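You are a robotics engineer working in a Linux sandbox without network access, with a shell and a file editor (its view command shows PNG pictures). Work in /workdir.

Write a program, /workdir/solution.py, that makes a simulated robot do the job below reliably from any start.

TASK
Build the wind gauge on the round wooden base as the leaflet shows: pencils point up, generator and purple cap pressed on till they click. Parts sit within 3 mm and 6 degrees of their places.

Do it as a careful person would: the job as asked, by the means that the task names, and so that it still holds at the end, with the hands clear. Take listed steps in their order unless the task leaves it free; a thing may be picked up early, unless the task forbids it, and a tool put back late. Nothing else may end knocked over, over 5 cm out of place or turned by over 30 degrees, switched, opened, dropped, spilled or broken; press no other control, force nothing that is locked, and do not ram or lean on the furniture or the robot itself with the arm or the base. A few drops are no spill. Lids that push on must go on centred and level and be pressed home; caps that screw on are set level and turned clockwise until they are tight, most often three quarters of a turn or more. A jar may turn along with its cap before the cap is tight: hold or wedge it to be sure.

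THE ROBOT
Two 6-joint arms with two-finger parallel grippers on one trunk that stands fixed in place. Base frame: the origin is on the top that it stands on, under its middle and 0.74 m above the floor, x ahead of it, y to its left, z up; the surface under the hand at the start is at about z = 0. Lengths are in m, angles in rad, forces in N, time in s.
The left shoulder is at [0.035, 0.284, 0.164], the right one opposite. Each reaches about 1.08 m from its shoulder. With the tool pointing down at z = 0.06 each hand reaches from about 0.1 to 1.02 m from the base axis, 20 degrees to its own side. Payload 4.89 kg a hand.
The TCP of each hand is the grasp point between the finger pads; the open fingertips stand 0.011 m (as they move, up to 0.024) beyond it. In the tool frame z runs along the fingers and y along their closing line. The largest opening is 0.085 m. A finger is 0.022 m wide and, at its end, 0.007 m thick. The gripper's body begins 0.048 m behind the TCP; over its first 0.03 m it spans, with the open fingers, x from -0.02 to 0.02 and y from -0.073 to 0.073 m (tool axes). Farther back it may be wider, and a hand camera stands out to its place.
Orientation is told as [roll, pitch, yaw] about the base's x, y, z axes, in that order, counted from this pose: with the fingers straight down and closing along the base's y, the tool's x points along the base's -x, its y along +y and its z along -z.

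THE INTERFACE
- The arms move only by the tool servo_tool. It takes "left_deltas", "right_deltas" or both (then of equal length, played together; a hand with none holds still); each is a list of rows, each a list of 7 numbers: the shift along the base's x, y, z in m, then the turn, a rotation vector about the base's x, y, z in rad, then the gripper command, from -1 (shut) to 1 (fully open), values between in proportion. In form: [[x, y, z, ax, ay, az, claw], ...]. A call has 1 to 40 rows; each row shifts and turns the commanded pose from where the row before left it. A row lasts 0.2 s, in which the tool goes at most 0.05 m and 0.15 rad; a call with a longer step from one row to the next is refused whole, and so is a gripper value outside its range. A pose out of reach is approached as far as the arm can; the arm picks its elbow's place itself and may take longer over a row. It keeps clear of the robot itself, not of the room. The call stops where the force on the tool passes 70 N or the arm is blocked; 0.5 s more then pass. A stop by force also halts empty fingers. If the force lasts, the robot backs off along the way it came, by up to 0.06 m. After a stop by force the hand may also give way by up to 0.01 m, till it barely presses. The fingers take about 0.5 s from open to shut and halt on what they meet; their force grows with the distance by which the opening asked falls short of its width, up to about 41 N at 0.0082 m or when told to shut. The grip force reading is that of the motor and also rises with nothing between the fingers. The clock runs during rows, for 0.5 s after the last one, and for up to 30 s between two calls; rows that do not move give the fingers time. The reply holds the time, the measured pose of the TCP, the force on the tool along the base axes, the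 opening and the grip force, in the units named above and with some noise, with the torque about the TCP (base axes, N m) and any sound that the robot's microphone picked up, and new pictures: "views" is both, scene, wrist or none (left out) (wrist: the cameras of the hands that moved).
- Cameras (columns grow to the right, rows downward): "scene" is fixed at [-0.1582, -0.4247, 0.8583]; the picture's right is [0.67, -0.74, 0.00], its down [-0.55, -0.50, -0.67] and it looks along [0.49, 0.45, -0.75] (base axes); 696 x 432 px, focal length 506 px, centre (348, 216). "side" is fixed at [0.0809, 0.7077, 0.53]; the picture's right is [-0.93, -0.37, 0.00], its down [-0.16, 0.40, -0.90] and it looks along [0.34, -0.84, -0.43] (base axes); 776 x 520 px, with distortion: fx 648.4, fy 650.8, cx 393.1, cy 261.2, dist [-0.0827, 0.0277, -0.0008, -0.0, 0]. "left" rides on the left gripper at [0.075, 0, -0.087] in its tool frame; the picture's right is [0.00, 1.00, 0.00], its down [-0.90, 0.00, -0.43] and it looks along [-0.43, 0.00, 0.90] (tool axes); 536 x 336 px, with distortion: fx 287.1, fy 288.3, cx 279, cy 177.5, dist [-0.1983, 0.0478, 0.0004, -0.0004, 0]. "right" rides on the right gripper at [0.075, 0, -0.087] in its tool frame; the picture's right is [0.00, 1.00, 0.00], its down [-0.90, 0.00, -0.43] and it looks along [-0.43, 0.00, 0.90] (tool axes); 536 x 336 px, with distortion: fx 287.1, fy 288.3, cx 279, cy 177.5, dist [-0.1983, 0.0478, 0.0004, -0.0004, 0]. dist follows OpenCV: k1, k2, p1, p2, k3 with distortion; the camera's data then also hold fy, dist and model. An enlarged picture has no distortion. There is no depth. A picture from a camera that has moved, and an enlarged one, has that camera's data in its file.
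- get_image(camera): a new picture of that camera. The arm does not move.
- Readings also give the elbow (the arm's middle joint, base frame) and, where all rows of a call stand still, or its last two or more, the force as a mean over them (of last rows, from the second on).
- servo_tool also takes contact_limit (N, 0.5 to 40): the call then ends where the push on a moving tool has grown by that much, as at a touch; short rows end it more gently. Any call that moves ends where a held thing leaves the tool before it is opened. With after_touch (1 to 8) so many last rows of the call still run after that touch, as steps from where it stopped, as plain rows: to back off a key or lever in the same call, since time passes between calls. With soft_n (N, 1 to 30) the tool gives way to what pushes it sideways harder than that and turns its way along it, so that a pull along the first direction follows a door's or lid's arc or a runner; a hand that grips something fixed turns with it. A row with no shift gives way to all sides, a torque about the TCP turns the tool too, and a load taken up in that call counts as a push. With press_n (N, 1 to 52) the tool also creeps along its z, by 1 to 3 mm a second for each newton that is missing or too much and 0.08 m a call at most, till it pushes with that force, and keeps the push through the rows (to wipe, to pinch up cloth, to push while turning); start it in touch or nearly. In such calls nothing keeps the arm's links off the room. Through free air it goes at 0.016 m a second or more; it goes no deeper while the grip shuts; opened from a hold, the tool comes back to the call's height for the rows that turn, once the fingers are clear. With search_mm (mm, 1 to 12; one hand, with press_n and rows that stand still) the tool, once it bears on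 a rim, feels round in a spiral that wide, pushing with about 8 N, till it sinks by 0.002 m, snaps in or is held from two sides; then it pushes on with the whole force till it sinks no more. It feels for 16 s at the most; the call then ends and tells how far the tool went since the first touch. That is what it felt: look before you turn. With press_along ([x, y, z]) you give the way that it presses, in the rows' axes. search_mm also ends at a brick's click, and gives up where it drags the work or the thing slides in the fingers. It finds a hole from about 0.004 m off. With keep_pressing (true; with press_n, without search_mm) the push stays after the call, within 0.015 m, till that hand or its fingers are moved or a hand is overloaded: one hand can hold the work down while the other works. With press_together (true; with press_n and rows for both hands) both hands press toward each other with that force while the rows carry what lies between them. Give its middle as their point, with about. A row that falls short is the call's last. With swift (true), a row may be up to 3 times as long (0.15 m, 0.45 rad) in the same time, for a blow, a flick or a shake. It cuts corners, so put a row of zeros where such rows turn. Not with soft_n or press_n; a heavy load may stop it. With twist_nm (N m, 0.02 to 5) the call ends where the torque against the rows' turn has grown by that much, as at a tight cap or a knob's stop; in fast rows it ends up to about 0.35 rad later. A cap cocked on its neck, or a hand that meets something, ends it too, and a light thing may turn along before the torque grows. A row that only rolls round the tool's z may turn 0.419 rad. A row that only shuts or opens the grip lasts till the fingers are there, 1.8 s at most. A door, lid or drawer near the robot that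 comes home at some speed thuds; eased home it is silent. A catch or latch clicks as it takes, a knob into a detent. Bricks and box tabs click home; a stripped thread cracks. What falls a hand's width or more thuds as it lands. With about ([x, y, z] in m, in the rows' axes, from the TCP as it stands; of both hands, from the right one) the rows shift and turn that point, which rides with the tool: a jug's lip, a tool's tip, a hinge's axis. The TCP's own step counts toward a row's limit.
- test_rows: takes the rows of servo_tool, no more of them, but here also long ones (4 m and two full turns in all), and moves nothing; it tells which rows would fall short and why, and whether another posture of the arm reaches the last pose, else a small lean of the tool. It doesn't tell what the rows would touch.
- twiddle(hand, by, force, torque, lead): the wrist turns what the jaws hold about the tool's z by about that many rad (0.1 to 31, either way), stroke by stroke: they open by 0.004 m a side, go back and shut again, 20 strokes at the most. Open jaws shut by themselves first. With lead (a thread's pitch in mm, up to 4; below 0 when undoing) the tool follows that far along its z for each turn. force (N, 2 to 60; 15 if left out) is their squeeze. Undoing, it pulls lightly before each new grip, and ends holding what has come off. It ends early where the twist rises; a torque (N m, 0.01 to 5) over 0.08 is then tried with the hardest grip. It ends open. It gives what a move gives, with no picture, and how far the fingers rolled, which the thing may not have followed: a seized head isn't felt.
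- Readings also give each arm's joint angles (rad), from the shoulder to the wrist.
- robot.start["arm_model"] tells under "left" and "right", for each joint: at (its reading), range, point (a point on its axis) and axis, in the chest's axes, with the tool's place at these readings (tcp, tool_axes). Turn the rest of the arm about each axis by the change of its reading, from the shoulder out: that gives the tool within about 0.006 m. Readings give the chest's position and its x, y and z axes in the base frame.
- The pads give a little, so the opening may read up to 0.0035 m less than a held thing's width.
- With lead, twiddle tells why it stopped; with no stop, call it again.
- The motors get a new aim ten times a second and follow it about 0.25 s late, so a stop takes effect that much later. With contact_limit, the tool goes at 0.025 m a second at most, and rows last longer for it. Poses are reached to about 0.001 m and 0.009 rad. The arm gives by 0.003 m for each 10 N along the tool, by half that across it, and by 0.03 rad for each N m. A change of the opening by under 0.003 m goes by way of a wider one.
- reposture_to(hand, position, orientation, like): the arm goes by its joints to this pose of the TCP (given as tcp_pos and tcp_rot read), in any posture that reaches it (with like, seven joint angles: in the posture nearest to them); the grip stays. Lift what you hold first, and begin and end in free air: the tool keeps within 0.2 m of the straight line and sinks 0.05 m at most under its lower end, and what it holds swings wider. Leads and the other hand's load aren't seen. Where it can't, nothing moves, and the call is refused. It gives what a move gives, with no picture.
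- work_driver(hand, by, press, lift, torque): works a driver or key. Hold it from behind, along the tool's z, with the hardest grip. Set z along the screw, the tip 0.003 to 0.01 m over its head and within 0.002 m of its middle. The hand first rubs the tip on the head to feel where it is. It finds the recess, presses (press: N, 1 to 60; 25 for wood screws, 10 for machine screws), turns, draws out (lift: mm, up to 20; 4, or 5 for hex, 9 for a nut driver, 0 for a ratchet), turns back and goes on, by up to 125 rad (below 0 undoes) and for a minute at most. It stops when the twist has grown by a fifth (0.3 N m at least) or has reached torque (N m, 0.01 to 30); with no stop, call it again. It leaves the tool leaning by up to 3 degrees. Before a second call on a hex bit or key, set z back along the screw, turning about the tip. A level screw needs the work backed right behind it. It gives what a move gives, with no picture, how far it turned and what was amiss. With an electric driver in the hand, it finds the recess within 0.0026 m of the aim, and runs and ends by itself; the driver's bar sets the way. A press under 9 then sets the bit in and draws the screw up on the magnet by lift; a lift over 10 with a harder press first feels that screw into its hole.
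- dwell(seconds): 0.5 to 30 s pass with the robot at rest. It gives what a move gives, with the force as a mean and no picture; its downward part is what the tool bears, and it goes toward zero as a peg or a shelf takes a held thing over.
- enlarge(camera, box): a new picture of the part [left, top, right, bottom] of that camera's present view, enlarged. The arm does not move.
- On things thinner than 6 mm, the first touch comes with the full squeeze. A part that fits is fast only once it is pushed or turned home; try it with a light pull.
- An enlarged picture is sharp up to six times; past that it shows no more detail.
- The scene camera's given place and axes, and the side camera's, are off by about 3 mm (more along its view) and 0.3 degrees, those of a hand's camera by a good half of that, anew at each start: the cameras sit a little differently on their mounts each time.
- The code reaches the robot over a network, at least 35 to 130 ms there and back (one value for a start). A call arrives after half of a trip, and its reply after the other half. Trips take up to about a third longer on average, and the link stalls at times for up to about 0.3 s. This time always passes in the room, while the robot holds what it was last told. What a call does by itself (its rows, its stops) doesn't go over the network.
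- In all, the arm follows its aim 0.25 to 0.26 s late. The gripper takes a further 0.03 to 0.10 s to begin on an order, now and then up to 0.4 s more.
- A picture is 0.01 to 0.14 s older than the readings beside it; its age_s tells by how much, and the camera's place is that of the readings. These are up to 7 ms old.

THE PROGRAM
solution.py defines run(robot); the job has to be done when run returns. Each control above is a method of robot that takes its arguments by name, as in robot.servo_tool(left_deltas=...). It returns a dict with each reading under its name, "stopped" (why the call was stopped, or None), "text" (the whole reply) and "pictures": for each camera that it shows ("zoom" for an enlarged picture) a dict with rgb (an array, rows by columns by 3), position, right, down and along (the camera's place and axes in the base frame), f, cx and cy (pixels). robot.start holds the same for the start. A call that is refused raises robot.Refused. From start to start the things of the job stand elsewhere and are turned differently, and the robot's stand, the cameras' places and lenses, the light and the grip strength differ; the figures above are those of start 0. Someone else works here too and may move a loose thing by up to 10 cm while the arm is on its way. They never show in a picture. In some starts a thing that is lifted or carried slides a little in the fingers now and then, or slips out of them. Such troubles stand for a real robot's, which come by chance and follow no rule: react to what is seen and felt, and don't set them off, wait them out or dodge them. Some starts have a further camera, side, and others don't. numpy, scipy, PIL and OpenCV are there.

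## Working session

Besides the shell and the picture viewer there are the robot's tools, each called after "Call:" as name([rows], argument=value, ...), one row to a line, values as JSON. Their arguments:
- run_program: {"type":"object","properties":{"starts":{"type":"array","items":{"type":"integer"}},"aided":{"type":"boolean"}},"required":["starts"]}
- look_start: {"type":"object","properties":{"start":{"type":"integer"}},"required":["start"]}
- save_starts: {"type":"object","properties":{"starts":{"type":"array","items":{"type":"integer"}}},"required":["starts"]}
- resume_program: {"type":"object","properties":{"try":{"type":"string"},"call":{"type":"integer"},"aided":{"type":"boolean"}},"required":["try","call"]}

Start 0 reads:
time: 0.0
left_tcp_pos: [0.5255, 0.1964, 0.3368]
left_tcp_rot: [0.0, 0.0, 0.0]
left_ft_force: [-0.3, -0.6, 0.2]
left_wrist_torque: [-0.03, 0.02, 0.01]
left_opening: 0.085
left_gripper_force: 0.0
left_joint angles: [0.185, 0.016, 0.0, 1.58, 1.597, 1.571, 0.185]
left_elbow: [0.0639, 0.4132, 0.588]
right_tcp_pos: [0.3385, -0.1907, 0.3517]
right_tcp_rot: [0.002, 0.0, 0.0]
right_ft_force: [-0.1, -0.4, 0.7]
right_wrist_torque: [0.0, -0.03, 0.03]
right_opening: 0.0851
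right_gripper_force: 0.0
right_joint angles: [0.307, -0.375, 0.0, 1.859, 1.484, 1.569, 0.307]
right_elbow: [-0.0917, -0.4624, 0.5589]
chest position: [0.0, 0.0, 0.164]
chest axes: [[1.0, 0.0, 0.0], [0.0, 1.0, 0.0], [0.0, 0.0, 1.0]]
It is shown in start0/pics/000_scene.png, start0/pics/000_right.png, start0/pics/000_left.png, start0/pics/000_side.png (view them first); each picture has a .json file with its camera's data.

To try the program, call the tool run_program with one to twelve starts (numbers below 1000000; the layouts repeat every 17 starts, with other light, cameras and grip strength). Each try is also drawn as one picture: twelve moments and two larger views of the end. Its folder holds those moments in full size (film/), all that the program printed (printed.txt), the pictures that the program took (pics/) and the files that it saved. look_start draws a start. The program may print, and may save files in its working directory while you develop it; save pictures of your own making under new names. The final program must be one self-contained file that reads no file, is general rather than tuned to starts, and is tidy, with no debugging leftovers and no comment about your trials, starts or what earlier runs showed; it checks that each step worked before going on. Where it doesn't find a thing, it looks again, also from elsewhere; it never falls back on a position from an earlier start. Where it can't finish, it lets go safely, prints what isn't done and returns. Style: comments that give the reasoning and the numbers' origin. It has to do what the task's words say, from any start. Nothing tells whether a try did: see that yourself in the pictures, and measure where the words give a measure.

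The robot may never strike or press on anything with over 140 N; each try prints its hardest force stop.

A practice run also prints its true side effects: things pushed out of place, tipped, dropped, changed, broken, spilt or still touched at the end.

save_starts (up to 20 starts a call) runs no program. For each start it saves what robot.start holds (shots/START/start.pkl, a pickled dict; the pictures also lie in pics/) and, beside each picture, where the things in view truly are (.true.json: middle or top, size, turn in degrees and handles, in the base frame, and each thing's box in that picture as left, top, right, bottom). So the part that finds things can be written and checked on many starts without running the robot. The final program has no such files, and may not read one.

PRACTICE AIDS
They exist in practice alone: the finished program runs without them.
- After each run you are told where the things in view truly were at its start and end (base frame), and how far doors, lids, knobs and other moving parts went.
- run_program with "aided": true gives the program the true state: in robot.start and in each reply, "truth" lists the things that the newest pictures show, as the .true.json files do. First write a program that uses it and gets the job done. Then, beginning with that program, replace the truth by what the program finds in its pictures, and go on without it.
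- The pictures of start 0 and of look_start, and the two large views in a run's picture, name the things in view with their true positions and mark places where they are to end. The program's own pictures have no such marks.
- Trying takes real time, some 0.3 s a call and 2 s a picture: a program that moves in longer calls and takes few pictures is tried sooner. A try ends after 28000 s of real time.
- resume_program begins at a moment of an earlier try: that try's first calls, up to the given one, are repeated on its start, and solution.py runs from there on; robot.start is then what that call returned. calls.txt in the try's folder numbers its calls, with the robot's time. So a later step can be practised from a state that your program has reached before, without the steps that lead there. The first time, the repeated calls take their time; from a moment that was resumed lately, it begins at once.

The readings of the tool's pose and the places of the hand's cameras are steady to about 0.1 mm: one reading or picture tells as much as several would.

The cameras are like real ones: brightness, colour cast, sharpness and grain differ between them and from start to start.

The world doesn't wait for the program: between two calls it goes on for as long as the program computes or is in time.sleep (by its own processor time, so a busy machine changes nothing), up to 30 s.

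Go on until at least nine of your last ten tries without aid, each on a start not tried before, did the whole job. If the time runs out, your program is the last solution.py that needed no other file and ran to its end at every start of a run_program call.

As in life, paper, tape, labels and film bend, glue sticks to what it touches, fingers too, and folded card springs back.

```bash
cd /workdir; ls -laR . | head -50; for f in start0/pics/*.json; do echo $f; cat $f; echo; done; nproc; free -g; python3 -c "import cv2, scipy, numpy; print(cv2.__version__, scipy.__version__, numpy.__version__)"; python3 --version
```

```text
.:
total 16
drwxr-xr-x  4 agent agent 4096 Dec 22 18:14 .
drwxr-xr-x 22 root  root  4096 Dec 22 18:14 ..
drwxr-xr-x  2 agent agent 4096 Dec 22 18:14 pics
drwxr-xr-x  3 agent agent 4096 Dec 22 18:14 start0

./pics:
total 8
drwxr-xr-x 2 agent agent 4096 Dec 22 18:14 .
drwxr-xr-x 4 agent agent 4096 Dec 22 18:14 ..

./start0:
total 12
drwxr-xr-x 3 agent agent 4096 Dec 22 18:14 .
drwxr-xr-x 4 agent agent 4096 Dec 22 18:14 ..
drwxr-xr-x 2 agent agent 4096 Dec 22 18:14 pics

./start0/pics:
total 1512
drwxr-xr-x 2 agent agent   4096 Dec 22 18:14 .
drwxr-xr-x 3 agent agent   4096 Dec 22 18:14 ..
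-rw-r--r-- 1 agent agent    272 Jan  1  1970 000_left.json
-rw-r--r-- 1 agent agent 231115 Jan  1  1970 000_left.png
-rw-r--r-- 1 agent agent    270 Jan  1  1970 000_right.json
-rw-r--r-- 1 agent agent 273295 Jan  1  1970 000_right.png
-rw-r--r-- 1 agent agent    198 Jan  1  1970 000_scene.json
-rw-r--r-- 1 agent agent 457708 Jan  1  1970 000_scene.png
-rw-r--r-- 1 agent agent    274 Jan  1  1970 000_side.json
-rw-r--r-- 1 agent agent 555957 Jan  1  1970 000_side.png
start0/pics/000_left.json
{"position": [0.4505, 0.1973, 0.4231], "right": [-0.0003, 1.0, 0.0003], "down": [0.9023, 0.0001, 0.431], "along": [0.431, 0.0004, -0.9023], "f": 287.1, "cx": 279.0, "cy": 177.5, "fy": 288.3, "dist": [-0.1983, 0.0478, 0.0004, -0.0004, 0], "model": "radial", "age_s": 0.048}
start0/pics/000_right.json
{"position": [0.2639, -0.1914, 0.438], "right": [-0.0, 1.0, 0.0015], "down": [0.9023, -0.0007, 0.431], "along": [0.431, 0.0014, -0.9023], "f": 287.1, "cx": 279.0, "cy": 177.5, "fy": 288.3, "dist": [-0.1983, 0.0478, 0.0004, -0.0004, 0], "model": "radial", "age_s": 0.027}
start0/pics/000_scene.json
{"position": [-0.1582, -0.4247, 0.8583], "right": [0.6705, -0.7419, 0.0], "down": [-0.554, -0.5007, -0.6651], "along": [0.4934, 0.4459, -0.7468], "f": 505.7, "cx": 348.0, "cy": 216.0, "age_s": 0.05}
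start0/pics/000_side.json
{"position": [0.0809, 0.7077, 0.53], "right": [-0.9272, -0.3745, 0.0], "down": [-0.1622, 0.4016, -0.9013], "along": [0.3375, -0.8357, -0.4331], "f": 648.4, "cx": 393.1, "cy": 261.2, "fy": 650.8, "dist": [-0.0827, 0.0277, -0.0008, -0.0, 0], "model": "radial", "age_s": 0.051}
2
               total        used        free      shared  buff/cache   available
Mem:               3           0           3           0           0           3
Swap:              0           0           0
4.12.0 1.16.1 2.3.5
Python 3.13.15
```

View /workdir/start0/pics/000_scene.png

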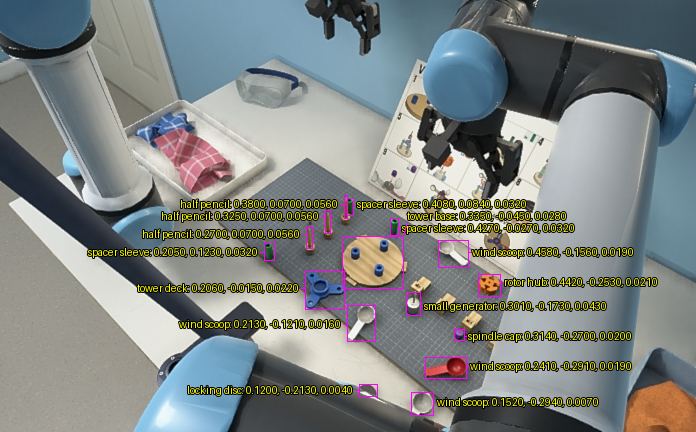

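View /workdir/start0/pics/000_right.png

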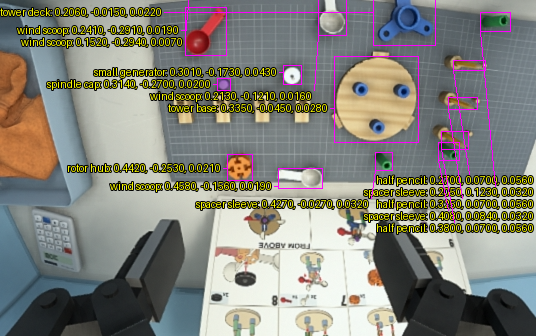

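View /workdir/start0/pics/000_left.png

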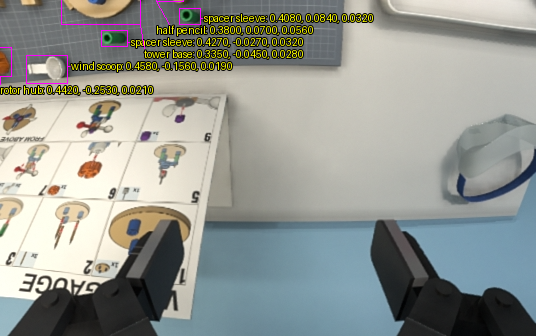

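View /workdir/start0/pics/000_side.png

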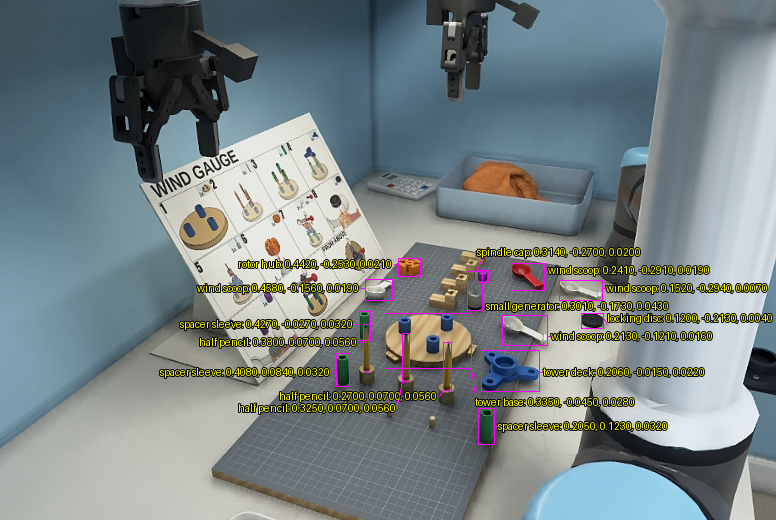

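Call:
save_starts(starts=[0,1,2,3,4,5,6,7,8,9,10,11,12,13,14,15,16])

```text
shots/0: start.pkl, pics/000_scene.true.json, pics/000_right.true.json, pics/000_left.true.json, pics/000_side.true.json
shots/1: start.pkl, pics/000_scene.true.json, pics/000_right.true.json, pics/000_left.true.json, pics/000_side.true.json
shots/2: start.pkl, pics/000_scene.true.json, pics/000_right.true.json, pics/000_left.true.json, pics/000_side.true.json
shots/3: start.pkl, pics/000_scene.true.json, pics/000_right.true.json, pics/000_left.true.json, pics/000_side.true.json
shots/4: start.pkl, pics/000_scene.true.json, pics/000_right.true.json, pics/000_left.true.json, pics/000_side.true.json
shots/5: start.pkl, pics/000_scene.true.json, pics/000_right.true.json, pics/000_left.true.json, pics/000_side.true.json
shots/6: start.pkl, pics/000_scene.true.json, pics/000_right.true.json, pics/000_left.true.json, pics/000_side.true.json
shots/7: start.pkl, pics/000_scene.true.json, pics/000_right.true.json, pics/000_left.true.json, pics/000_side.true.json
shots/8: start.pkl, pics/000_scene.true.json, pics/000_right.true.json, pics/000_left.true.json, pics/000_side.true.json
shots/9: start.pkl, pics/000_scene.true.json, pics/000_right.true.json, pics/000_left.true.json, pics/000_side.true.json
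shots/10: start.pkl, pics/000_scene.true.json, pics/000_right.true.json, pics/000_left.true.json, pics/000_side.true.json
shots/11: start.pkl, pics/000_scene.true.json, pics/000_right.true.json, pics/000_left.true.json, pics/000_side.true.json
shots/12: start.pkl, pics/000_scene.true.json, pics/000_right.true.json, pics/000_left.true.json, pics/000_side.true.json
shots/13: start.pkl, pics/000_scene.true.json, pics/000_right.true.json, pics/000_left.true.json, pics/000_side.true.json
shots/14: start.pkl, pics/000_scene.true.json, pics/000_right.true.json, pics/000_left.true.json, pics/000_side.true.json
shots/15: start.pkl, pics/000_scene.true.json, pics/000_right.true.json, pics/000_left.true.json, pics/000_side.true.json
shots/16: start.pkl, pics/000_scene.true.json, pics/000_right.true.json, pics/000_left.true.json, pics/000_side.true.json
```

Call:
look_start(start=1)

```text
time: 0.0
left_tcp_pos: [0.2947, 0.7693, 0.3459]
left_tcp_rot: [0.0, 0.0, 0.0]
left_ft_force: [-0.1, 0.5, -0.4]
left_wrist_torque: [-0.03, 0.01, 0.03]
left_opening: 0.0852
left_gripper_force: 0.1
left_joint angles: [-1.304, -0.22, 0.0, 1.768, 1.546, 1.571, -1.304]
left_elbow: [0.0442, 0.328, 0.5801]
right_tcp_pos: [0.4725, 0.0444, 0.2299]
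right_tcp_rot: [0.0, 0.0, 0.0]
right_ft_force: [0.8, -0.2, -0.4]
right_wrist_torque: [0.0, -0.05, 0.0]
right_opening: 0.0852
right_gripper_force: 0.2
right_joint angles: [0.627, 0.304, 0.0, 1.52, 1.822, 1.571, 0.627]
right_elbow: [0.1601, -0.3411, 0.5721]
chest position: [-0.0002, 0.0, 0.1639]
chest axes: [[1.0, 0.0, 0.0], [0.0, 1.0, 0.0], [0.0, 0.0, 1.0]]
pictures: runs/002_start1/pics/000_scene.png, runs/002_start1/pics/000_right.png, runs/002_start1/pics/000_left.png, runs/002_start1/pics/000_side.png
```

```bash
cd /workdir; ls shots/0 shots/0/pics; cat shots/0/pics/000_scene.true.json; python3 -c "
import pickle
d=pickle.load(open('shots/0/start.pkl','rb'))
for k,v in d.items():
    if k=='pictures':
        for c,p in v.items(): print(c,{a:(b if a!='rgb' else b.shape) for a,b in p.items()})
    else: print(k,repr(v))
"
```

```text
shots/0:
pics
start.pkl

shots/0/pics:
000_left.json
000_left.png
000_left.true.json
000_right.json
000_right.png
000_right.true.json
000_scene.json
000_scene.png
000_scene.true.json
000_side.json
000_side.png
000_side.true.json
{"time_s": 0.0, "things": [{"name": "half pencil", "centre": [0.27, 0.07, 0.056], "size": [0.007, 0.008, 0.088], "yaw": -90.0, "tilt": 0, "foot_top_z": [0.012, 0.1], "box": [306, 226, 312, 248]}, {"name": "spacer sleeve", "centre": [0.205, 0.123, 0.032], "size": [0.015, 0.015, 0.04], "yaw": 16.0, "tilt": 0, "foot_top_z": [0.012, 0.052], "box": [264, 242, 274, 260]}, {"name": "half pencil", "centre": [0.325, 0.07, 0.056], "size": [0.007, 0.008, 0.088], "yaw": -70.0, "tilt": 0, "foot_top_z": [0.012, 0.1], "box": [325, 210, 330, 233]}, {"name": "spacer sleeve", "centre": [0.408, 0.084, 0.032], "size": [0.015, 0.015, 0.04], "yaw": -20.0, "tilt": 0, "foot_top_z": [0.012, 0.052], "box": [347, 198, 353, 215]}, {"name":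 "half pencil", "centre": [0.38, 0.07, 0.056], "size": [0.007, 0.008, 0.088], "yaw": -50.0, "tilt": 0, "foot_top_z": [0.012, 0.1], "box": [344, 195, 347, 218]}, {"name": "spacer sleeve", "centre": [0.427, -0.027, 0.032], "size": [0.015, 0.015, 0.04], "yaw": -112.0, "tilt": 0, "foot_top_z": [0.012, 0.052], "box": [390, 218, 398, 235]}, {"name": "tower deck", "centre": [0.206, -0.015, 0.022], "size": [0.082, 0.074, 0.02], "yaw": 102.0, "tilt": 0, "foot_top_z": [0.012, 0.032], "box": [305, 271, 344, 309]}, {"name": "rotor hub", "centre": [0.442, -0.253, 0.021], "size": [0.036, 0.036, 0.017], "yaw": 98.0, "tilt": 0, "foot_top_z": [0.012, 0.029], "box": [478, 274, 500, 296]}, {"name": "wind scoop", "centre": [0.241, -0.291, 0.019], "size": [0.071, 0.02, 0.034], "yaw": -40.0, "tilt": 90, "foot_top_z": [0.003, 0.035], "box": [425, 357, 466, 378]}, {"name": "wind scoop", "centre": [0.213, -0.121, 0.016], "size": [0.071, 0.02, 0.034], "yaw": 4.0, "tilt": 89, "foot_top_z": [-0.006, 0.038], "box": [347, 305, 375, 341]}, {"name": "wind scoop", "centre": [0.152, -0.294, 0.007], "size": [0.071, 0.02, 0.034], "yaw": 1.0, "tilt": 90, "foot_top_z": [-0.009, 0.023], "box": [411, 392, 433, 415]}, {"name": "wind scoop", "centre": [0.458, -0.156, 0.019], "size": [0.071, 0.02, 0.034], "yaw": 87.0, "tilt": 90, "foot_top_z": [0.003, 0.035], "box": [438, 240, 468, 267]}, {"name": "locking disc", "centre": [0.12, -0.213, 0.004], "size": [0.034, 0.034, 0.008], "yaw": -59.0, "tilt": 0, "foot_top_z": [0.0, 0.008], "box": [359, 384, 377, 396]}, {"name": "small generator", "centre": [0.301, -0.173, 0.043], "size": [0.024, 0.024, 0.062], "yaw": -163.0, "tilt": 0, "foot_top_z": [0.012, 0.075], "box": [406, 292, 420, 315]}, {"name": "spindle cap", "centre": [0.314, -0.27, 0.02], "size": [0.016, 0.016, 0.015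], "yaw": 68.0, "tilt": 0, "foot_top_z": [0.012, 0.027], "box": [454, 329, 464, 340]}, {"name": "tower base", "centre": [0.335, -0.045, 0.028], "size": [0.124, 0.124, 0.032], "yaw": -90.0, "tilt": 0, "foot_top_z": [0.012, 0.044], "box": [342, 236, 403, 288]}]}stopped None
text 'time: 0.0\nleft_tcp_pos: [0.5255, 0.1964, 0.3368]\nleft_tcp_rot: [0.0, 0.0, 0.0]\nleft_ft_force: [-0.3, -0.6, 0.2]\nleft_wrist_torque: [-0.03, 0.02, 0.01]\nleft_opening: 0.085\nleft_gripper_force: 0.0\nleft_joint angles: [0.185, 0.016, 0.0, 1.58, 1.597, 1.571, 0.185]\nleft_elbow: [0.0639, 0.4132, 0.588]\nright_tcp_pos: [0.3385, -0.1907, 0.3517]\nright_tcp_rot: [0.002, 0.0, 0.0]\nright_ft_force: [-0.1, -0.4, 0.7]\nright_wrist_torque: [0.0, -0.03, 0.03]\nright_opening: 0.0851\nright_gripper_force: 0.0\nright_joint angles: [0.307, -0.375, 0.0, 1.859, 1.484, 1.569, 0.307]\nright_elbow: [-0.0917, -0.4624, 0.5589]\nchest position: [0.0, 0.0, 0.164]\nchest axes: [[1.0, 0.0, 0.0], [0.0, 1.0, 0.0], [0.0, 0.0, 1.0]]'
time 0.0
left_tcp_pos [0.5255, 0.1964, 0.3368]
left_tcp_rot [0.0, 0.0, 0.0]
left_ft_force [-0.3, -0.6, 0.2]
left_wrist_torque [-0.03, 0.02, 0.01]
left_opening 0.085
left_gripper_force 0.0
left_joint angles [0.185, 0.016, 0.0, 1.58, 1.597, 1.571, 0.185]
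left_elbow [0.0639, 0.4132, 0.588]
right_tcp_pos [0.3385, -0.1907, 0.3517]
right_tcp_rot [0.002, 0.0, 0.0]
right_ft_force [-0.1, -0.4, 0.7]
right_wrist_torque [0.0, -0.03, 0.03]
right_opening 0.0851
right_gripper_force 0.0
right_joint angles [0.307, -0.375, 0.0, 1.859, 1.484, 1.569, 0.307]
right_elbow [-0.0917, -0.4624, 0.5589]
chest position [0.0, 0.0, 0.164]
chest axes [[1.0, 0.0, 0.0], [0.0, 1.0, 0.0], [0.0, 0.0, 1.0]]
scene {'position': array([-0.1582, -0.4247,  0.8583]), 'right': array([ 0.6705, -0.7419,  0.    ]), 'down': array([-0.554 , -0.5007, -0.6651]), 'along': array([ 0.4934,  0.4459, -0.7468]), 'f': 505.7, 'cx': 348.0, 'cy': 216.0, 'age_s': 0.05, 'rgb': (432, 696, 3)}
right {'position': array([ 0.2639, -0.1914,  0.438 ]), 'right': array([-0.    ,  1.    ,  0.0015]), 'down': array([ 9.023e-01, -7.000e-04,  4.310e-01]), 'along': array([ 0.431 ,  0.0014, -0.9023]), 'f': 287.1, 'cx': 279.0, 'cy': 177.5, 'fy': 288.3, 'dist': array([-0.1983,  0.0478,  0.0004, -0.0004,  0.    ]), 'model': 'radial', 'age_s': 0.027, 'rgb': (336, 536, 3)}
left {'position': array([0.4505, 0.1973, 0.4231]), 'right': array([-3.e-04,  1.e+00,  3.e-04]), 'down': array([9.023e-01, 1.000e-04, 4.310e-01]), 'along': array([ 4.310e-01,  4.000e-04, -9.023e-01]), 'f': 287.1, 'cx': 279.0, 'cy': 177.5, 'fy': 288.3, 'dist': array([-0.1983,  0.0478,  0.0004, -0.0004,  0.    ]), 'model': 'radial', 'age_s': 0.048, 'rgb': (336, 536, 3)}
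side {'position': array([0.0809, 0.7077, 0.53  ]), 'right': array([-0.9272, -0.3745,  0.    ]), 'down': array([-0.1622,  0.4016, -0.9013]), 'along': array([ 0.3375, -0.8357, -0.4331]), 'f': 648.4, 'cx': 393.1, 'cy': 261.2, 'fy': 650.8, 'dist': array([-0.0827,  0.0277, -0.0008, -0.    ,  0.    ]), 'model': 'radial', 'age_s': 0.051, 'rgb': (520, 776, 3)}
arm_model {'left': {'at': [0.18535, 0.01641, 0.0, 1.58022, 1.5968, 1.5708, 0.18535], 'range': [[-2.96706, 2.96706], [-1.65806, 1.95477], [0.0, 0.0], [0.03491, 2.86234], [-1.15192, 4.76475], [-2.96706, 2.96706], [-3.05433, 3.05433]], 'point': [[0.06, 0.42, 0.0], [0.0346, 0.2844, 0.0], [0.0346, 0.2844, 0.0], [0.0656, 0.4118, 0.425], [0.4507, 0.3396, 0.4148], [0.4273, 0.2148, 0.4148], [0.5256, 0.1963, 0.3149]], 'axis': [[0.0, 0.0, -1.0], [0.1844, 0.9829, 0.0], [0.0, 0.0, 0.0], [0.1844, 0.9829, 0.0], [-0.1844, -0.9829, 0.0], [0.9829, -0.1844, 0.0002], [-0.0002, 0.0001, 1.0]], 'slides': [False, False, False, False, False, False, False], 'tcp': [0.5256, 0.1963, 0.1728], 'tool_axes': [[-1.0, 0.0, -0.0002], [0.0, 1.0, -0.0001], [0.0002, -0.0001, -1.0]]}, 'right': {'at': [0.30735, -0.37542, 0.0, 1.85895, 1.48388, 1.56975, 0.3077], 'range': [[-2.96706, 2.96706], [-1.65806, 1.95477], [0.0, 0.0], [0.03491, 2.86234], [-1.15192, 4.76475], [-2.96706, 2.96706], [-3.05433, 3.05433]], 'point': [[0.06, -0.42, 0.0], [0.0183, -0.2885, 0.0], [0.0183, -0.2885, 0.0], [-0.0907, -0.4605, 0.3954], [0.2815, -0.3423, 0.4296], [0.2431, -0.2213, 0.4296], [0.3384, -0.1909, 0.3297]], 'axis': [[0.0, 0.0, 1.0], [-0.3025, 0.9531, 0.0], [0.0, 0.0, 0.0], [-0.3025, 0.9531, 0.0], [0.3025, -0.9531, 0.0], [-0.9531, -0.3025, -0.0005], [0.0002, 0.0011, -1.0]], 'slides': [False, False, False, False, False, False, False], 'tcp': [0.3385, -0.1908, 0.1876], 'tool_axes':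 [[-1.0, 0.0003, -0.0002], [0.0003, 1.0, 0.0011], [0.0002, 0.0011, -1.0]]}}
```

View /workdir/runs/002_start1/pics/000_scene.png

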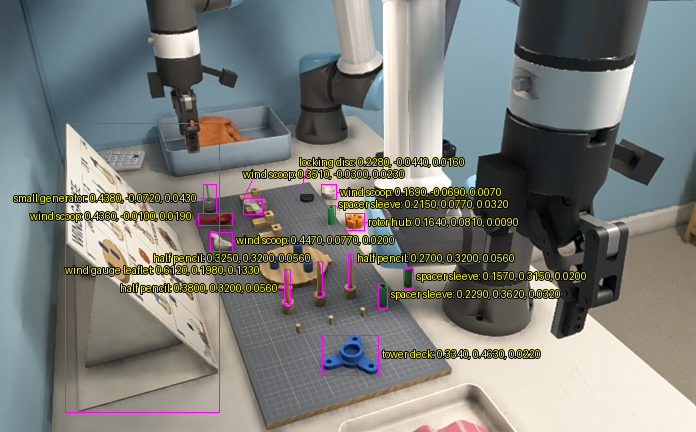

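View /workdir/runs/002_start1/pics/000_side.png

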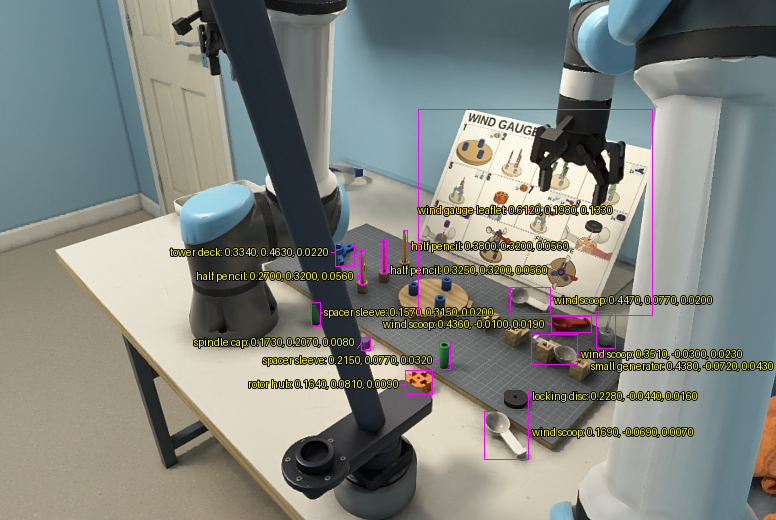

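```bash
cd /workdir; cat > survey.py <<'E'
import json,glob,pickle
for s in range(17):
    d=pickle.load(open(f'shots/{s}/start.pkl','rb'))
    th={}
    for f in glob.glob(f'shots/{s}/pics/*.true.json'):
        for t in json.load(open(f))['things']:
            th[(t['name'],tuple(t['centre']))]=t
    print('== start',s,'cams',list(d['pictures']),'L',d['left_tcp_pos'],'R',d['right_tcp_pos'],'scene',d['pictures']['scene']['position'], 'side', d['pictures'].get('side',{}).get('position'), 'f',[ (c,p['f'],p['rgb'].shape[:2]) for c,p in d['pictures'].items()])
    for k in sorted(th):
        t=th[k]; print('   ',t['name'],t['centre'],'yaw',t['yaw'],'tilt',t['tilt'],t['foot_top_z'], {a:b for a,b in t.items() if a not in('name','centre','yaw','tilt','foot_top_z','box','size')} or '')
E
python3 survey.py
```

```text
== start 0 cams ['scene', 'right', 'left', 'side'] L [0.5255, 0.1964, 0.3368] R [0.3385, -0.1907, 0.3517] scene [-0.1582 -0.4247  0.8583] side [0.0809 0.7077 0.53  ] f [('scene', 505.7, (432, 696)), ('right', 287.1, (336, 536)), ('left', 287.1, (336, 536)), ('side', 648.4, (520, 776))]
    half pencil [0.27, 0.07, 0.056] yaw -90.0 tilt 0 [0.012, 0.1] 
    half pencil [0.325, 0.07, 0.056] yaw -70.0 tilt 0 [0.012, 0.1] 
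    half pencil [0.38, 0.07, 0.056] yaw -50.0 tilt 0 [0.012, 0.1] 
    locking disc [0.12, -0.213, 0.004] yaw -59.0 tilt 0 [0.0, 0.008] 
    rotor hub [0.442, -0.253, 0.021] yaw 98.0 tilt 0 [0.012, 0.029] 
    small generator [0.301, -0.173, 0.043] yaw -163.0 tilt 0 [0.012, 0.075] 
    spacer sleeve [0.205, 0.123, 0.032] yaw 16.0 tilt 0 [0.012, 0.052] 
    spacer sleeve [0.408, 0.084, 0.032] yaw -20.0 tilt 0 [0.012, 0.052] 
    spacer sleeve [0.427, -0.027, 0.032] yaw -112.0 tilt 0 [0.012, 0.052] 
    spindle cap [0.314, -0.27, 0.02] yaw 68.0 tilt 0 [0.012, 0.027] 
    tower base [0.335, -0.045, 0.028] yaw -90.0 tilt 0 [0.012, 0.044] 
    tower deck [0.206, -0.015, 0.022] yaw 102.0 tilt 0 [0.012, 0.032] 
    wind scoop [0.152, -0.294, 0.007] yaw 1.0 tilt 90 [-0.009, 0.023] 
    wind scoop [0.213, -0.121, 0.016] yaw 4.0 tilt 89 [-0.006, 0.038] 
    wind scoop [0.241, -0.291, 0.019] yaw -40.0 tilt 90 [0.003, 0.035] 
    wind scoop [0.458, -0.156, 0.019] yaw 87.0 tilt 90 [0.003, 0.035] 
== start 1 cams ['scene', 'right', 'left', 'side'] L [0.2947, 0.7693, 0.3459] R [0.4725, 0.0444, 0.2299] scene [0.575  1.0768 0.6357] side [-0.2934 -0.3331  0.5539] f [('scene', 593.5, (432, 696)), ('right', 287.1, (336, 536)), ('left', 287.1, (336, 536)), ('side', 548.8, (520, 776))]
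    half pencil [0.27, 0.32, 0.056] yaw -90.0 tilt 0 [0.012, 0.1] 
    half pencil [0.325, 0.32, 0.056] yaw -70.0 tilt 0 [0.012, 0.1] 
    half pencil [0.38, 0.32, 0.056] yaw -50.0 tilt 0 [0.012, 0.1] 
    locking disc [0.228, -0.044, 0.016] yaw 21.0 tilt 0 [0.012, 0.02] 
    rotor hub [0.164, 0.081, 0.009] yaw -95.0 tilt 0 [0.0, 0.017] 
    small generator [0.438, -0.072, 0.043] yaw 69.0 tilt 0 [0.012, 0.075] 
    spacer sleeve [0.157, 0.315, 0.02] yaw 13.0 tilt 0 [0.0, 0.04] 
    spacer sleeve [0.215, 0.077, 0.032] yaw -85.0 tilt 0 [0.012, 0.052] 
    spacer sleeve [0.229, 0.362, 0.032] yaw 175.0 tilt 0 [0.012, 0.052] 
    spindle cap [0.173, 0.207, 0.008] yaw 157.0 tilt 0 [0.0, 0.015] 
    tower deck [0.334, 0.463, 0.022] yaw -90.0 tilt 0 [0.012, 0.032] 
    wind gauge leaflet [0.612, 0.198, 0.133] yaw -89.0 tilt 0 [0.0, 0.265] 
    wind scoop [0.169, -0.069, 0.007] yaw 75.0 tilt 90 [-0.009, 0.023] 
    wind scoop [0.351, -0.03, 0.023] yaw -85.0 tilt 90 [0.011, 0.036] 
    wind scoop [0.436, -0.01, 0.019] yaw 151.0 tilt 90 [0.003, 0.035] 
    wind scoop [0.447, 0.077, 0.02] yaw 99.0 tilt 63 [-0.002, 0.041] 
== start 2 cams ['scene', 'right', 'left', 'side'] L [0.3456, 0.4421, 0.3544] R [0.3875, 0.0257, 0.3204] scene [-0.0202 -0.3372  0.8879] side [0.3588 0.931  0.44  ] f [('scene', 550.8, (432, 696)), ('right', 287.1, (336, 536)), ('left', 287.1, (336, 536)), ('side', 648.4, (520, 776))]
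    half pencil [0.27, 0.27, 0.056] yaw -90.0 tilt 0 [0.012, 0.1] 
    half pencil [0.325, 0.27, 0.056] yaw -70.0 tilt 0 [0.012, 0.1] 
    half pencil [0.38, 0.27, 0.056] yaw -50.0 tilt 0 [0.012, 0.1] 
    locking disc [0.157, -0.187, 0.004] yaw -139.0 tilt 0 [0.0, 0.008] 
    rotor hub [0.47, -0.117, 0.021] yaw -157.0 tilt 0 [0.012, 0.029] 
    small generator [0.174, 0.145, 0.031] yaw -168.0 tilt 0 [0.0, 0.063] 
    spacer sleeve [0.231, 0.137, 0.032] yaw 128.0 tilt 0 [0.012, 0.052] 
    spacer sleeve [0.295, 0.436, 0.032] yaw -9.0 tilt 0 [0.012, 0.052] 
    spacer sleeve [0.422, 0.341, 0.032] yaw -92.0 tilt 0 [0.012, 0.052] 
    spindle cap [0.437, 0.016, 0.02] yaw 145.0 tilt 0 [0.012, 0.027] 
    tower base [0.335, 0.155, 0.028] yaw -90.0 tilt 0 [0.012, 0.044] 
    tower deck [0.154, 0.281, 0.014] yaw 134.0 tilt 12 [-0.006, 0.035] 
    wind scoop [0.181, -0.056, 0.011] yaw 141.0 tilt 90 [-0.001, 0.022] 
    wind scoop [0.19, 0.038, 0.015] yaw -9.0 tilt 90 [-0.009, 0.039] 
    wind scoop [0.273, -0.054, 0.019] yaw 141.0 tilt 90 [0.003, 0.035] 
    wind scoop [0.412, 0.076, 0.019] yaw 154.0 tilt 90 [0.003, 0.035] 
== start 3 cams ['scene', 'right', 'left', 'side'] L [0.5543, 0.0855, 0.3089] R [0.3397, -0.1885, 0.3505] scene [-0.0192 -0.4179  0.8298] side [0.1111 0.7239 0.3964] f [('scene', 466.9, (432, 696)), ('right', 287.1, (336, 536)), ('left', 287.1, (336, 536)), ('side', 616.2, (520, 776))]
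    half pencil [0.27, 0.07, 0.056] yaw -90.0 tilt 0 [0.012, 0.1] 
    half pencil [0.325, 0.07, 0.056] yaw -70.0 tilt 0 [0.012, 0.1] 
    half pencil [0.38, 0.07, 0.056] yaw -50.0 tilt 0 [0.012, 0.1] 
    locking disc [0.177, -0.301, 0.004] yaw -176.0 tilt 0 [0.0, 0.008] 
    rotor hub [0.185, -0.186, 0.016] yaw 96.0 tilt 28 [0.0, 0.033] 
    small generator [0.448, -0.198, 0.043] yaw 165.0 tilt 0 [0.012, 0.075] 
    spacer sleeve [0.276, 0.2, 0.032] yaw 1.0 tilt 0 [0.012, 0.052] 
    spacer sleeve [0.422, -0.159, 0.032] yaw 46.0 tilt 0 [0.012, 0.052] 
    spacer sleeve [0.431, -0.06, 0.032] yaw 160.0 tilt 0 [0.012, 0.052] 
    spindle cap [0.312, -0.283, 0.02] yaw -85.0 tilt 0 [0.012, 0.027] 
    tower deck [0.334, 0.213, 0.022] yaw -90.0 tilt 0 [0.012, 0.032] 
    wind gauge leaflet [0.588, 0.008, 0.133] yaw -92.0 tilt 0 [0.0, 0.265] 
    wind scoop [0.2, -0.105, 0.015] yaw 10.0 tilt 90 [-0.009, 0.039] 
    wind scoop [0.25, -0.26, 0.019] yaw -157.0 tilt 90 [0.003, 0.035] 
    wind scoop [0.31, -0.2, 0.019] yaw 50.0 tilt 90 [0.003, 0.035] 
    wind scoop [0.458, 0.105, 0.019] yaw 99.0 tilt 90 [0.003, 0.035] 
== start 4 cams ['scene', 'right', 'left', 'side'] L [0.5266, 0.1936, 0.2758] R [0.5124, -0.2282, 0.3291] scene [-0.0114  0.7245  0.6322] side [0.55   0.7885 0.4044] f [('scene', 593.5, (432, 696)), ('right', 287.1, (336, 536)), ('left', 287.1, (336, 536)), ('side', 581.3, (520, 776))]
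    half pencil [0.27, 0.07, 0.056] yaw -90.0 tilt 0 [0.012, 0.1] 
    half pencil [0.325, 0.07, 0.056] yaw -70.0 tilt 0 [0.012, 0.1] 
    half pencil [0.38, 0.07, 0.056] yaw -50.0 tilt 0 [0.012, 0.1] 
    locking disc [0.295, -0.138, 0.016] yaw -83.0 tilt 0 [0.012, 0.02] 
    rotor hub [0.185, -0.198, 0.016] yaw -162.0 tilt 27 [-0.001, 0.034] 
    small generator [0.46, -0.3, 0.043] yaw 56.0 tilt 0 [0.012, 0.075] 
    spacer sleeve [0.197, 0.115, 0.032] yaw 10.0 tilt 0 [0.012, 0.052] 
    spacer sleeve [0.391, 0.307, 0.007] yaw -178.0 tilt 90 [-0.003, 0.017] 
    spacer sleeve [0.439, -0.101, 0.032] yaw -134.0 tilt 0 [0.012, 0.052] 
    spindle cap [0.235, -0.296, 0.02] yaw -119.0 tilt 0 [0.012, 0.027] 
    tower deck [0.16, 0.014, 0.015] yaw 24.0 tilt 12 [-0.006, 0.036] 
    wind gauge leaflet [0.599, -0.041, 0.133] yaw -94.0 tilt 0 [0.0, 0.265] 
    wind scoop [0.156, -0.112, 0.007] yaw 30.0 tilt 90 [-0.009, 0.023] 
    wind scoop [0.17, -0.266, 0.007] yaw -97.0 tilt 90 [-0.009, 0.023] 
    wind scoop [0.402, -0.213, 0.019] yaw -174.0 tilt 90 [0.003, 0.035] 
    wind scoop [0.452, 0.101, 0.019] yaw 117.0 tilt 90 [0.003, 0.035] 
== start 5 cams ['scene', 'right', 'left', 'side'] L [0.3145, 0.7873, 0.284] R [0.4737, 0.0312, 0.2993] scene [-0.0413 -0.2325  0.8772] side [0.3647 1.9799 0.6363] f [('scene', 560.4, (432, 696)), ('right', 287.1, (336, 536)), ('left', 287.1, (336, 536)), ('side', 648.4, (520, 776))]Traceback (most recent call last):
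  File "/workdir/survey.py", line 10, in <module>
    t=th[k]; print('   ',t['name'],t['centre'],'yaw',t['yaw'],'tilt',t['tilt'],t['foot_top_z'], {a:b for a,b in t.items() if a not in('name','centre','yaw','tilt','foot_top_z','box','size')} or '')
                                                     ~^^^^^^^
KeyError: 'yaw'
```

```bash
cd /workdir; cat > survey.py <<'E'
import json,glob,pickle,sys
for s in range(5,17):
    d=pickle.load(open(f'shots/{s}/start.pkl','rb'))
    th={}
    for f in glob.glob(f'shots/{s}/pics/*.true.json'):
        for t in json.load(open(f))['things']:
            th[(t['name'],tuple(t.get('centre',t.get('top',()))))]=t
    print('== start',s,'L',d['left_tcp_pos'],'R',d['right_tcp_pos'],'scene',d['pictures']['scene']['position'], 'side', d['pictures'].get('side',{}).get('position'))
    for k in sorted(th):
        t=th[k]
        if t['name']=='half pencil' and t['tilt']==0 and t['centre'][0]!=0.27: continue
        print('   ',t['name'][-9:],*t.get('centre',[]),'y',t.get('yaw'),('tilt %d'%t['tilt']) if t.get('tilt') else '', {a:b for a,b in t.items() if a not in('name','centre','yaw','tilt','foot_top_z','box','size')} or '')
E
python3 survey.py
```

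```text
== start 5 L [0.3145, 0.7873, 0.284] R [0.4737, 0.0312, 0.2993] scene [-0.0413 -0.2325  0.8772] side [0.3647 1.9799 0.6363]
    ing cloth 0.295 0.85 0.023 y None  {'corners': [[0.237, 0.929, 0.01], [0.272, 0.768, 0.005], [0.328, 0.793, 0.014], [0.353, 0.936, 0.017]], 'top_z': 0.058, 'own_corners': [[0.339, 0.833, 0.005], [0.283, 0.759, 0.006], [0.28, 0.888, 0.035], [0.353, 0.936, 0.017]], 'lies_open': 0.24}
    lf pencil 0.27 0.32 0.056 y -90.0  
    king disc 0.159 0.023 0.004 y -129.0  
    rotor hub 0.303 0.088 0.021 y -59.0  
    generator 0.211 -0.036 0.043 y -179.0  
    er sleeve 0.302 0.349 0.032 y -48.0  
    er sleeve 0.393 0.486 0.032 y 80.0  
    er sleeve 0.458 0.122 0.032 y -33.0  
    indle cap 0.419 -0.089 0.02 y 159.0  
    ower deck 0.334 0.463 0.022 y -90.0  
    ind scoop 0.193 0.279 0.015 y 62.0 tilt 104 
    ind scoop 0.355 -0.042 0.022 y -173.0 tilt 34 
    ind scoop 0.385 0.094 0.02 y -106.0 tilt 74 
    ind scoop 0.413 0.024 0.019 y 179.0 tilt 90 
== start 6 L [0.3033, 0.7762, 0.3258] R [0.3864, 0.0393, 0.3183] scene [-0.1566 -0.1221  1.006 ] side [0.53   2.0216 0.4948]
    ing cloth 0.295 0.8 0.023 y None  {'corners': [[0.237, 0.879, 0.01], [0.272, 0.718, 0.005], [0.328, 0.743, 0.014], [0.353, 0.886, 0.017]], 'top_z': 0.058, 'own_corners': [[0.339, 0.783, 0.005], [0.283, 0.709, 0.006], [0.28, 0.838, 0.035], [0.353, 0.886, 0.017]], 'lies_open': 0.24}
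    lf pencil 0.27 0.27 0.056 y -90.0  
    king disc 0.186 0.031 0.012 y 26.0 tilt 31 
    rotor hub 0.239 0.121 0.021 y 77.0  
    generator 0.233 0.188 0.043 y -48.0  
    er sleeve 0.174 0.303 0.02 y -66.0  
    er sleeve 0.219 0.321 0.032 y -117.0  
    er sleeve 0.459 0.197 0.032 y 14.0  
    indle cap 0.177 -0.02 0.008 y 14.0  
    ower deck 0.334 0.413 0.022 y -90.0  
    ind scoop 0.284 -0.078 0.019 y 139.0 tilt 90 
    ind scoop 0.332 0.028 0.022 y 165.0 tilt 32 
    ind scoop 0.438 0.054 0.019 y 129.0 tilt 90 
    ind scoop 0.474 -0.114 0.012 y -37.0 tilt 74 
== start 7 L [0.4707, 0.3924, 0.294] R [0.5976, -0.064, 0.2806] scene [0.2398 0.8242 0.6133] side [-0.0452 -0.0671  0.9823]
    lf pencil 0.27 0.17 0.056 y -90.0  
    king disc 0.415 -0.155 0.016 y 114.0  
    rotor hub 0.236 0.036 0.021 y 117.0  
    generator 0.232 0.104 0.043 y 3.0  
    er sleeve 0.161 0.044 0.02 y 173.0  
    er sleeve 0.424 0.188 0.032 y -115.0  
    er sleeve 0.459 0.106 0.032 y -32.0  
    indle cap 0.334 -0.095 0.02 y -27.0  
    ower deck 0.186 0.191 0.02 y -42.0 tilt 12 
    e leaflet 0.599 -0.033 0.133 y -90.0  
    ind scoop 0.152 -0.028 0.007 y -132.0 tilt 90 
    ind scoop 0.233 -0.17 0.019 y -62.0 tilt 90 
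    ind scoop 0.277 -0.055 0.019 y 112.0 tilt 90 
    ind scoop 0.436 -0.221 0.02 y -178.0 tilt 63 
== start 8 L [0.4754, 0.5927, 0.2534] R [0.4748, 0.0002, 0.256] scene [-0.1017 -0.1718  0.8988] side [0.4151 1.0427 0.4775]
    lf pencil 0.27 0.27 0.056 y -90.0  
    king disc 0.238 0.166 0.016 y 10.0  
    rotor hub 0.269 -0.134 0.021 y -101.0  
    y goggles 0.61 0.775 0.037 y -70.0 tilt 1 
    generator 0.177 0.048 0.031 y -36.0  
    er sleeve 0.23 0.08 0.032 y -115.0  
    er sleeve 0.379 0.024 0.032 y -126.0  
    er sleeve 0.41 0.294 0.032 y 136.0  
    indle cap 0.18 0.0 0.008 y 90.0 tilt 90 
    ower deck 0.334 0.413 0.022 y -90.0  
    ind scoop 0.169 -0.088 0.007 y -121.0 tilt 90 
    ind scoop 0.297 0.0 0.019 y 92.0 tilt 90 
    ind scoop 0.369 -0.02 0.033 y -1.0 tilt 4 
    ind scoop 0.419 -0.077 0.019 y -37.0 tilt 90 
== start 9 L [0.5072, 0.6066, 0.3406] R [0.4665, 0.0889, 0.3404] scene [ 0.1593 -0.3027  0.9099] side [-0.3159 -0.4153  0.5019]
    lf pencil 0.27 0.32 0.056 y -90.0  
    king disc 0.299 -0.019 0.016 y -113.0  
    rotor hub 0.232 0.176 0.021 y -178.0  
    generator 0.444 0.191 0.043 y -26.0  
    er sleeve 0.28 0.289 0.032 y 150.0  
    er sleeve 0.348 0.357 0.032 y 72.0  
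    er sleeve 0.429 0.246 0.032 y -40.0  
    indle cap 0.237 0.094 0.02 y -27.0  
    ower deck 0.2 0.313 0.022 y -5.0  
    e leaflet 0.594 0.302 0.133 y -90.0  
    ind scoop 0.174 0.05 0.011 y -168.0 tilt 90 
    ind scoop 0.182 0.142 0.007 y 97.0 tilt 90 
    ind scoop 0.428 0.068 0.019 y -83.0 tilt 90 
    ind scoop 0.448 -0.032 0.019 y 105.0 tilt 90 
== start 10 L [0.3063, 0.7789, 0.3238] R [0.4678, 0.0819, 0.3162] scene [-0.6175 -0.3372  0.9867] side [0.515  1.2366 0.3804]
    lf pencil 0.27 0.32 0.056 y -90.0  
    king disc 0.44 0.064 0.016 y -164.0  
    rotor hub 0.272 -0.04 0.021 y 104.0  
    generator 0.16 0.11 0.031 y -159.0  
    er sleeve 0.164 0.291 0.007 y -88.0 tilt 90 
    er sleeve 0.187 0.373 0.02 y -122.0  
    er sleeve 0.217 0.226 0.032 y -159.0  
    indle cap 0.313 0.05 0.02 y 161.0  
    ower deck 0.334 0.463 0.022 y -90.0  
    e leaflet 0.604 0.14 0.133 y -95.0  
    ind scoop 0.134 0.011 0.007 y -106.0 tilt 90 
    ind scoop 0.152 -0.108 0.011 y -144.0 tilt 155 
    ind scoop 0.231 0.156 0.019 y 57.0 tilt 90 
    ind scoop 0.368 -0.006 0.019 y -14.0 tilt 85 
== start 11 L [0.3344, 0.4509, 0.3092] R [0.5131, -0.2821, 0.2719] scene [0.3455 1.103  1.0409] side [-0.12   -0.0031  1.0984]
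    alculator 0.57 -0.425 0.01 y -102.0  
    king disc 0.162 -0.08 0.016 y 102.0  
    rotor hub 0.158 0.33 0.021 y -82.0  
    generator 0.171 0.22 0.043 y 52.0  
    er sleeve 0.215 0.116 0.032 y 165.0  
    er sleeve 0.284 0.367 0.032 y -78.0  
    er sleeve 0.348 0.37 0.032 y 70.0  
    indle cap 0.237 -0.038 0.02 y 80.0  
    ower deck 0.284 0.463 0.022 y -90.0  
    ind scoop 0.121 -0.002 0.011 y 180.0 tilt 90 
    ind scoop 0.165 0.07 0.019 y 88.0 tilt 90 
    ind scoop 0.223 0.009 0.019 y 7.0 tilt 90 
    ind scoop 0.365 -0.005 0.019 y 62.0 tilt 90 
== start 12 L [0.6334, 0.3048, 0.281] R [0.5126, -0.2281, 0.3091] scene [0.2943 0.5581 0.8842] side [-0.0128  0.0074  1.0207]
    lf pencil 0.27 0.07 0.056 y -90.0  
    king disc 0.22 -0.038 0.016 y 54.0  
    rotor hub 0.228 -0.244 0.021 y 170.0  
    generator 0.157 -0.15 0.031 y 87.0  
    er sleeve 0.206 0.008 0.032 y -7.0  
    er sleeve 0.22 -0.124 0.032 y 69.0  
    er sleeve 0.418 0.017 0.032 y 162.0  
    indle cap 0.46 -0.14 0.02 y 147.0  
    ower deck 0.334 0.213 0.022 y -90.0  
    e leaflet 0.608 0.029 0.133 y -94.0  
    ind scoop 0.145 -0.198 0.007 y -113.0 tilt 90 
    ind scoop 0.19 -0.289 0.011 y 139.0 tilt 90 
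    ind scoop 0.295 -0.166 0.019 y 19.0 tilt 90 
    ind scoop 0.405 -0.168 0.019 y -121.0 tilt 90 
== start 13 L [0.3469, 0.441, 0.3585] R [0.4747, 0.0046, 0.3371] scene [0.2359 0.7755 0.7013] side [0.0045 0.1    1.0086]
    lf pencil 0.27 0.27 0.056 y -90.0  
    king disc 0.186 0.008 0.011 y -111.0 tilt 30 
    rotor hub 0.275 0.034 0.021 y -75.0  
    generator 0.441 -0.117 0.043 y 136.0  
    er sleeve 0.21 0.319 0.032 y -89.0  
    er sleeve 0.369 0.312 0.032 y -52.0  
    er sleeve 0.429 0.348 0.032 y -173.0  
    indle cap 0.428 0.111 0.02 y 62.0  
    ower deck 0.334 0.413 0.022 y -90.0  
    e leaflet 0.599 0.134 0.133 y -95.0  
    ind scoop 0.173 0.111 0.007 y -99.0 tilt 90 
    ind scoop 0.239 -0.223 0.009 y 71.0 tilt 90 
    ind scoop 0.413 0.276 0.019 y -90.0 tilt 90 
    ind scoop 0.422 -0.022 0.019 y -110.0 tilt 90 
== start 14 L [0.5082, 0.555, 0.3266] R [0.4746, 0.0158, 0.2697] scene [-0.0659 -0.3156  0.9426] side [0.569  1.0122 0.4648]
    lf pencil 0.27 0.22 0.056 y -90.0  
    king disc 0.44 -0.032 0.016 y -6.0  
    rotor hub 0.243 -0.11 0.021 y 85.0  
    generator 0.438 0.134 0.043 y 140.0  
    er sleeve 0.16 0.192 0.02 y 163.0  
    er sleeve 0.178 0.148 0.02 y -112.0  
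    er sleeve 0.262 0.264 0.032 y -28.0  
    indle cap 0.377 -0.019 0.02 y 78.0  
    ower deck 0.334 0.363 0.022 y -90.0  
    e leaflet 0.613 0.051 0.133 y -87.0  
    ind scoop 0.161 -0.054 0.007 y -147.0 tilt 90 
    ind scoop 0.163 0.04 0.007 y 34.0 tilt 90 
    ind scoop 0.357 0.028 0.019 y 174.0 tilt 90 
    ind scoop 0.411 -0.157 0.019 y -47.0 tilt 90 
== start 15 L [0.6306, 0.2981, 0.273] R [0.5342, -0.1711, 0.3122] scene [0.0644 0.0788 1.0894] side [0.3269 0.8299 0.5144]
    lf pencil 0.27 0.07 0.056 y -90.0  
    king disc 0.21 -0.072 0.016 y -63.0  
    rotor hub 0.185 -0.377 0.017 y -17.0 tilt 28 
    generator 0.439 0.078 0.043 y -44.0  
    er sleeve 0.227 0.09 0.032 y 81.0  
    er sleeve 0.424 0.131 0.032 y -138.0  
    er sleeve 0.428 -0.111 0.032 y -13.0  
    indle cap 0.416 -0.233 0.02 y -19.0  
    ower deck 0.334 0.213 0.022 y -90.0  
    e leaflet 0.614 -0.051 0.133 y -87.0  
    ind scoop 0.183 -0.234 0.008 y -93.0 tilt 117 
    ind scoop 0.273 -0.274 0.019 y -101.0 tilt 90 
    ind scoop 0.401 -0.196 0.019 y -22.0 tilt 90 
    ind scoop 0.506 -0.331 0.007 y 60.0 tilt 90 
== start 16 L [0.6512, 0.2823, 0.2633] R [0.5423, -0.144, 0.2612] scene [0.3522 0.7854 0.6554] side [-0.0826  0.1513  1.3715]
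    lf pencil 0.27 0.17 0.056 y -90.0  
    king disc 0.231 -0.182 0.016 y -135.0  
    rotor hub 0.179 -0.001 0.015 y 6.0 tilt 22 
    generator 0.14 -0.13 0.012 y 93.0 tilt 90 
    er sleeve 0.24 0.001 0.032 y 137.0  
    er sleeve 0.293 0.141 0.032 y 21.0  
    er sleeve 0.434 -0.111 0.032 y 101.0  
    indle cap 0.302 -0.233 0.02 y 160.0  
    ower deck 0.187 0.219 0.02 y -178.0 tilt 14 
    e leaflet 0.617 0.006 0.133 y -91.0  
    ind scoop 0.173 -0.082 0.007 y 62.0 tilt 88 
    ind scoop 0.281 -0.138 0.019 y -36.0 tilt 90 
    ind scoop 0.407 -0.069 0.019 y -29.0 tilt 90 
    ind scoop 0.44 -0.193 0.019 y 95.0 tilt 90 
```

```bash
cd /workdir; cat > mont.py <<'E'
import pickle,cv2,numpy as np
for k,rng in enumerate([range(0,6),range(6,12),range(12,17)]):
    ims=[]
    for s in rng:
        d=pickle.load(open(f'shots/{s}/start.pkl','rb'))
        im=d['pictures']['scene']['rgb'][:,:,::-1].copy()
        cv2.putText(im,str(s),(5,25),0,1,(0,0,255),2)
        ims.append(im)
    while len(ims)<6: ims.append(np.zeros_like(ims[0]))
    cv2.imwrite(f'pics/scenes{k}.png',np.vstack([np.hstack(ims[i:i+2]) for i in (0,2,4)]))
E
python3 mont.py
```

```text
(no output)
```

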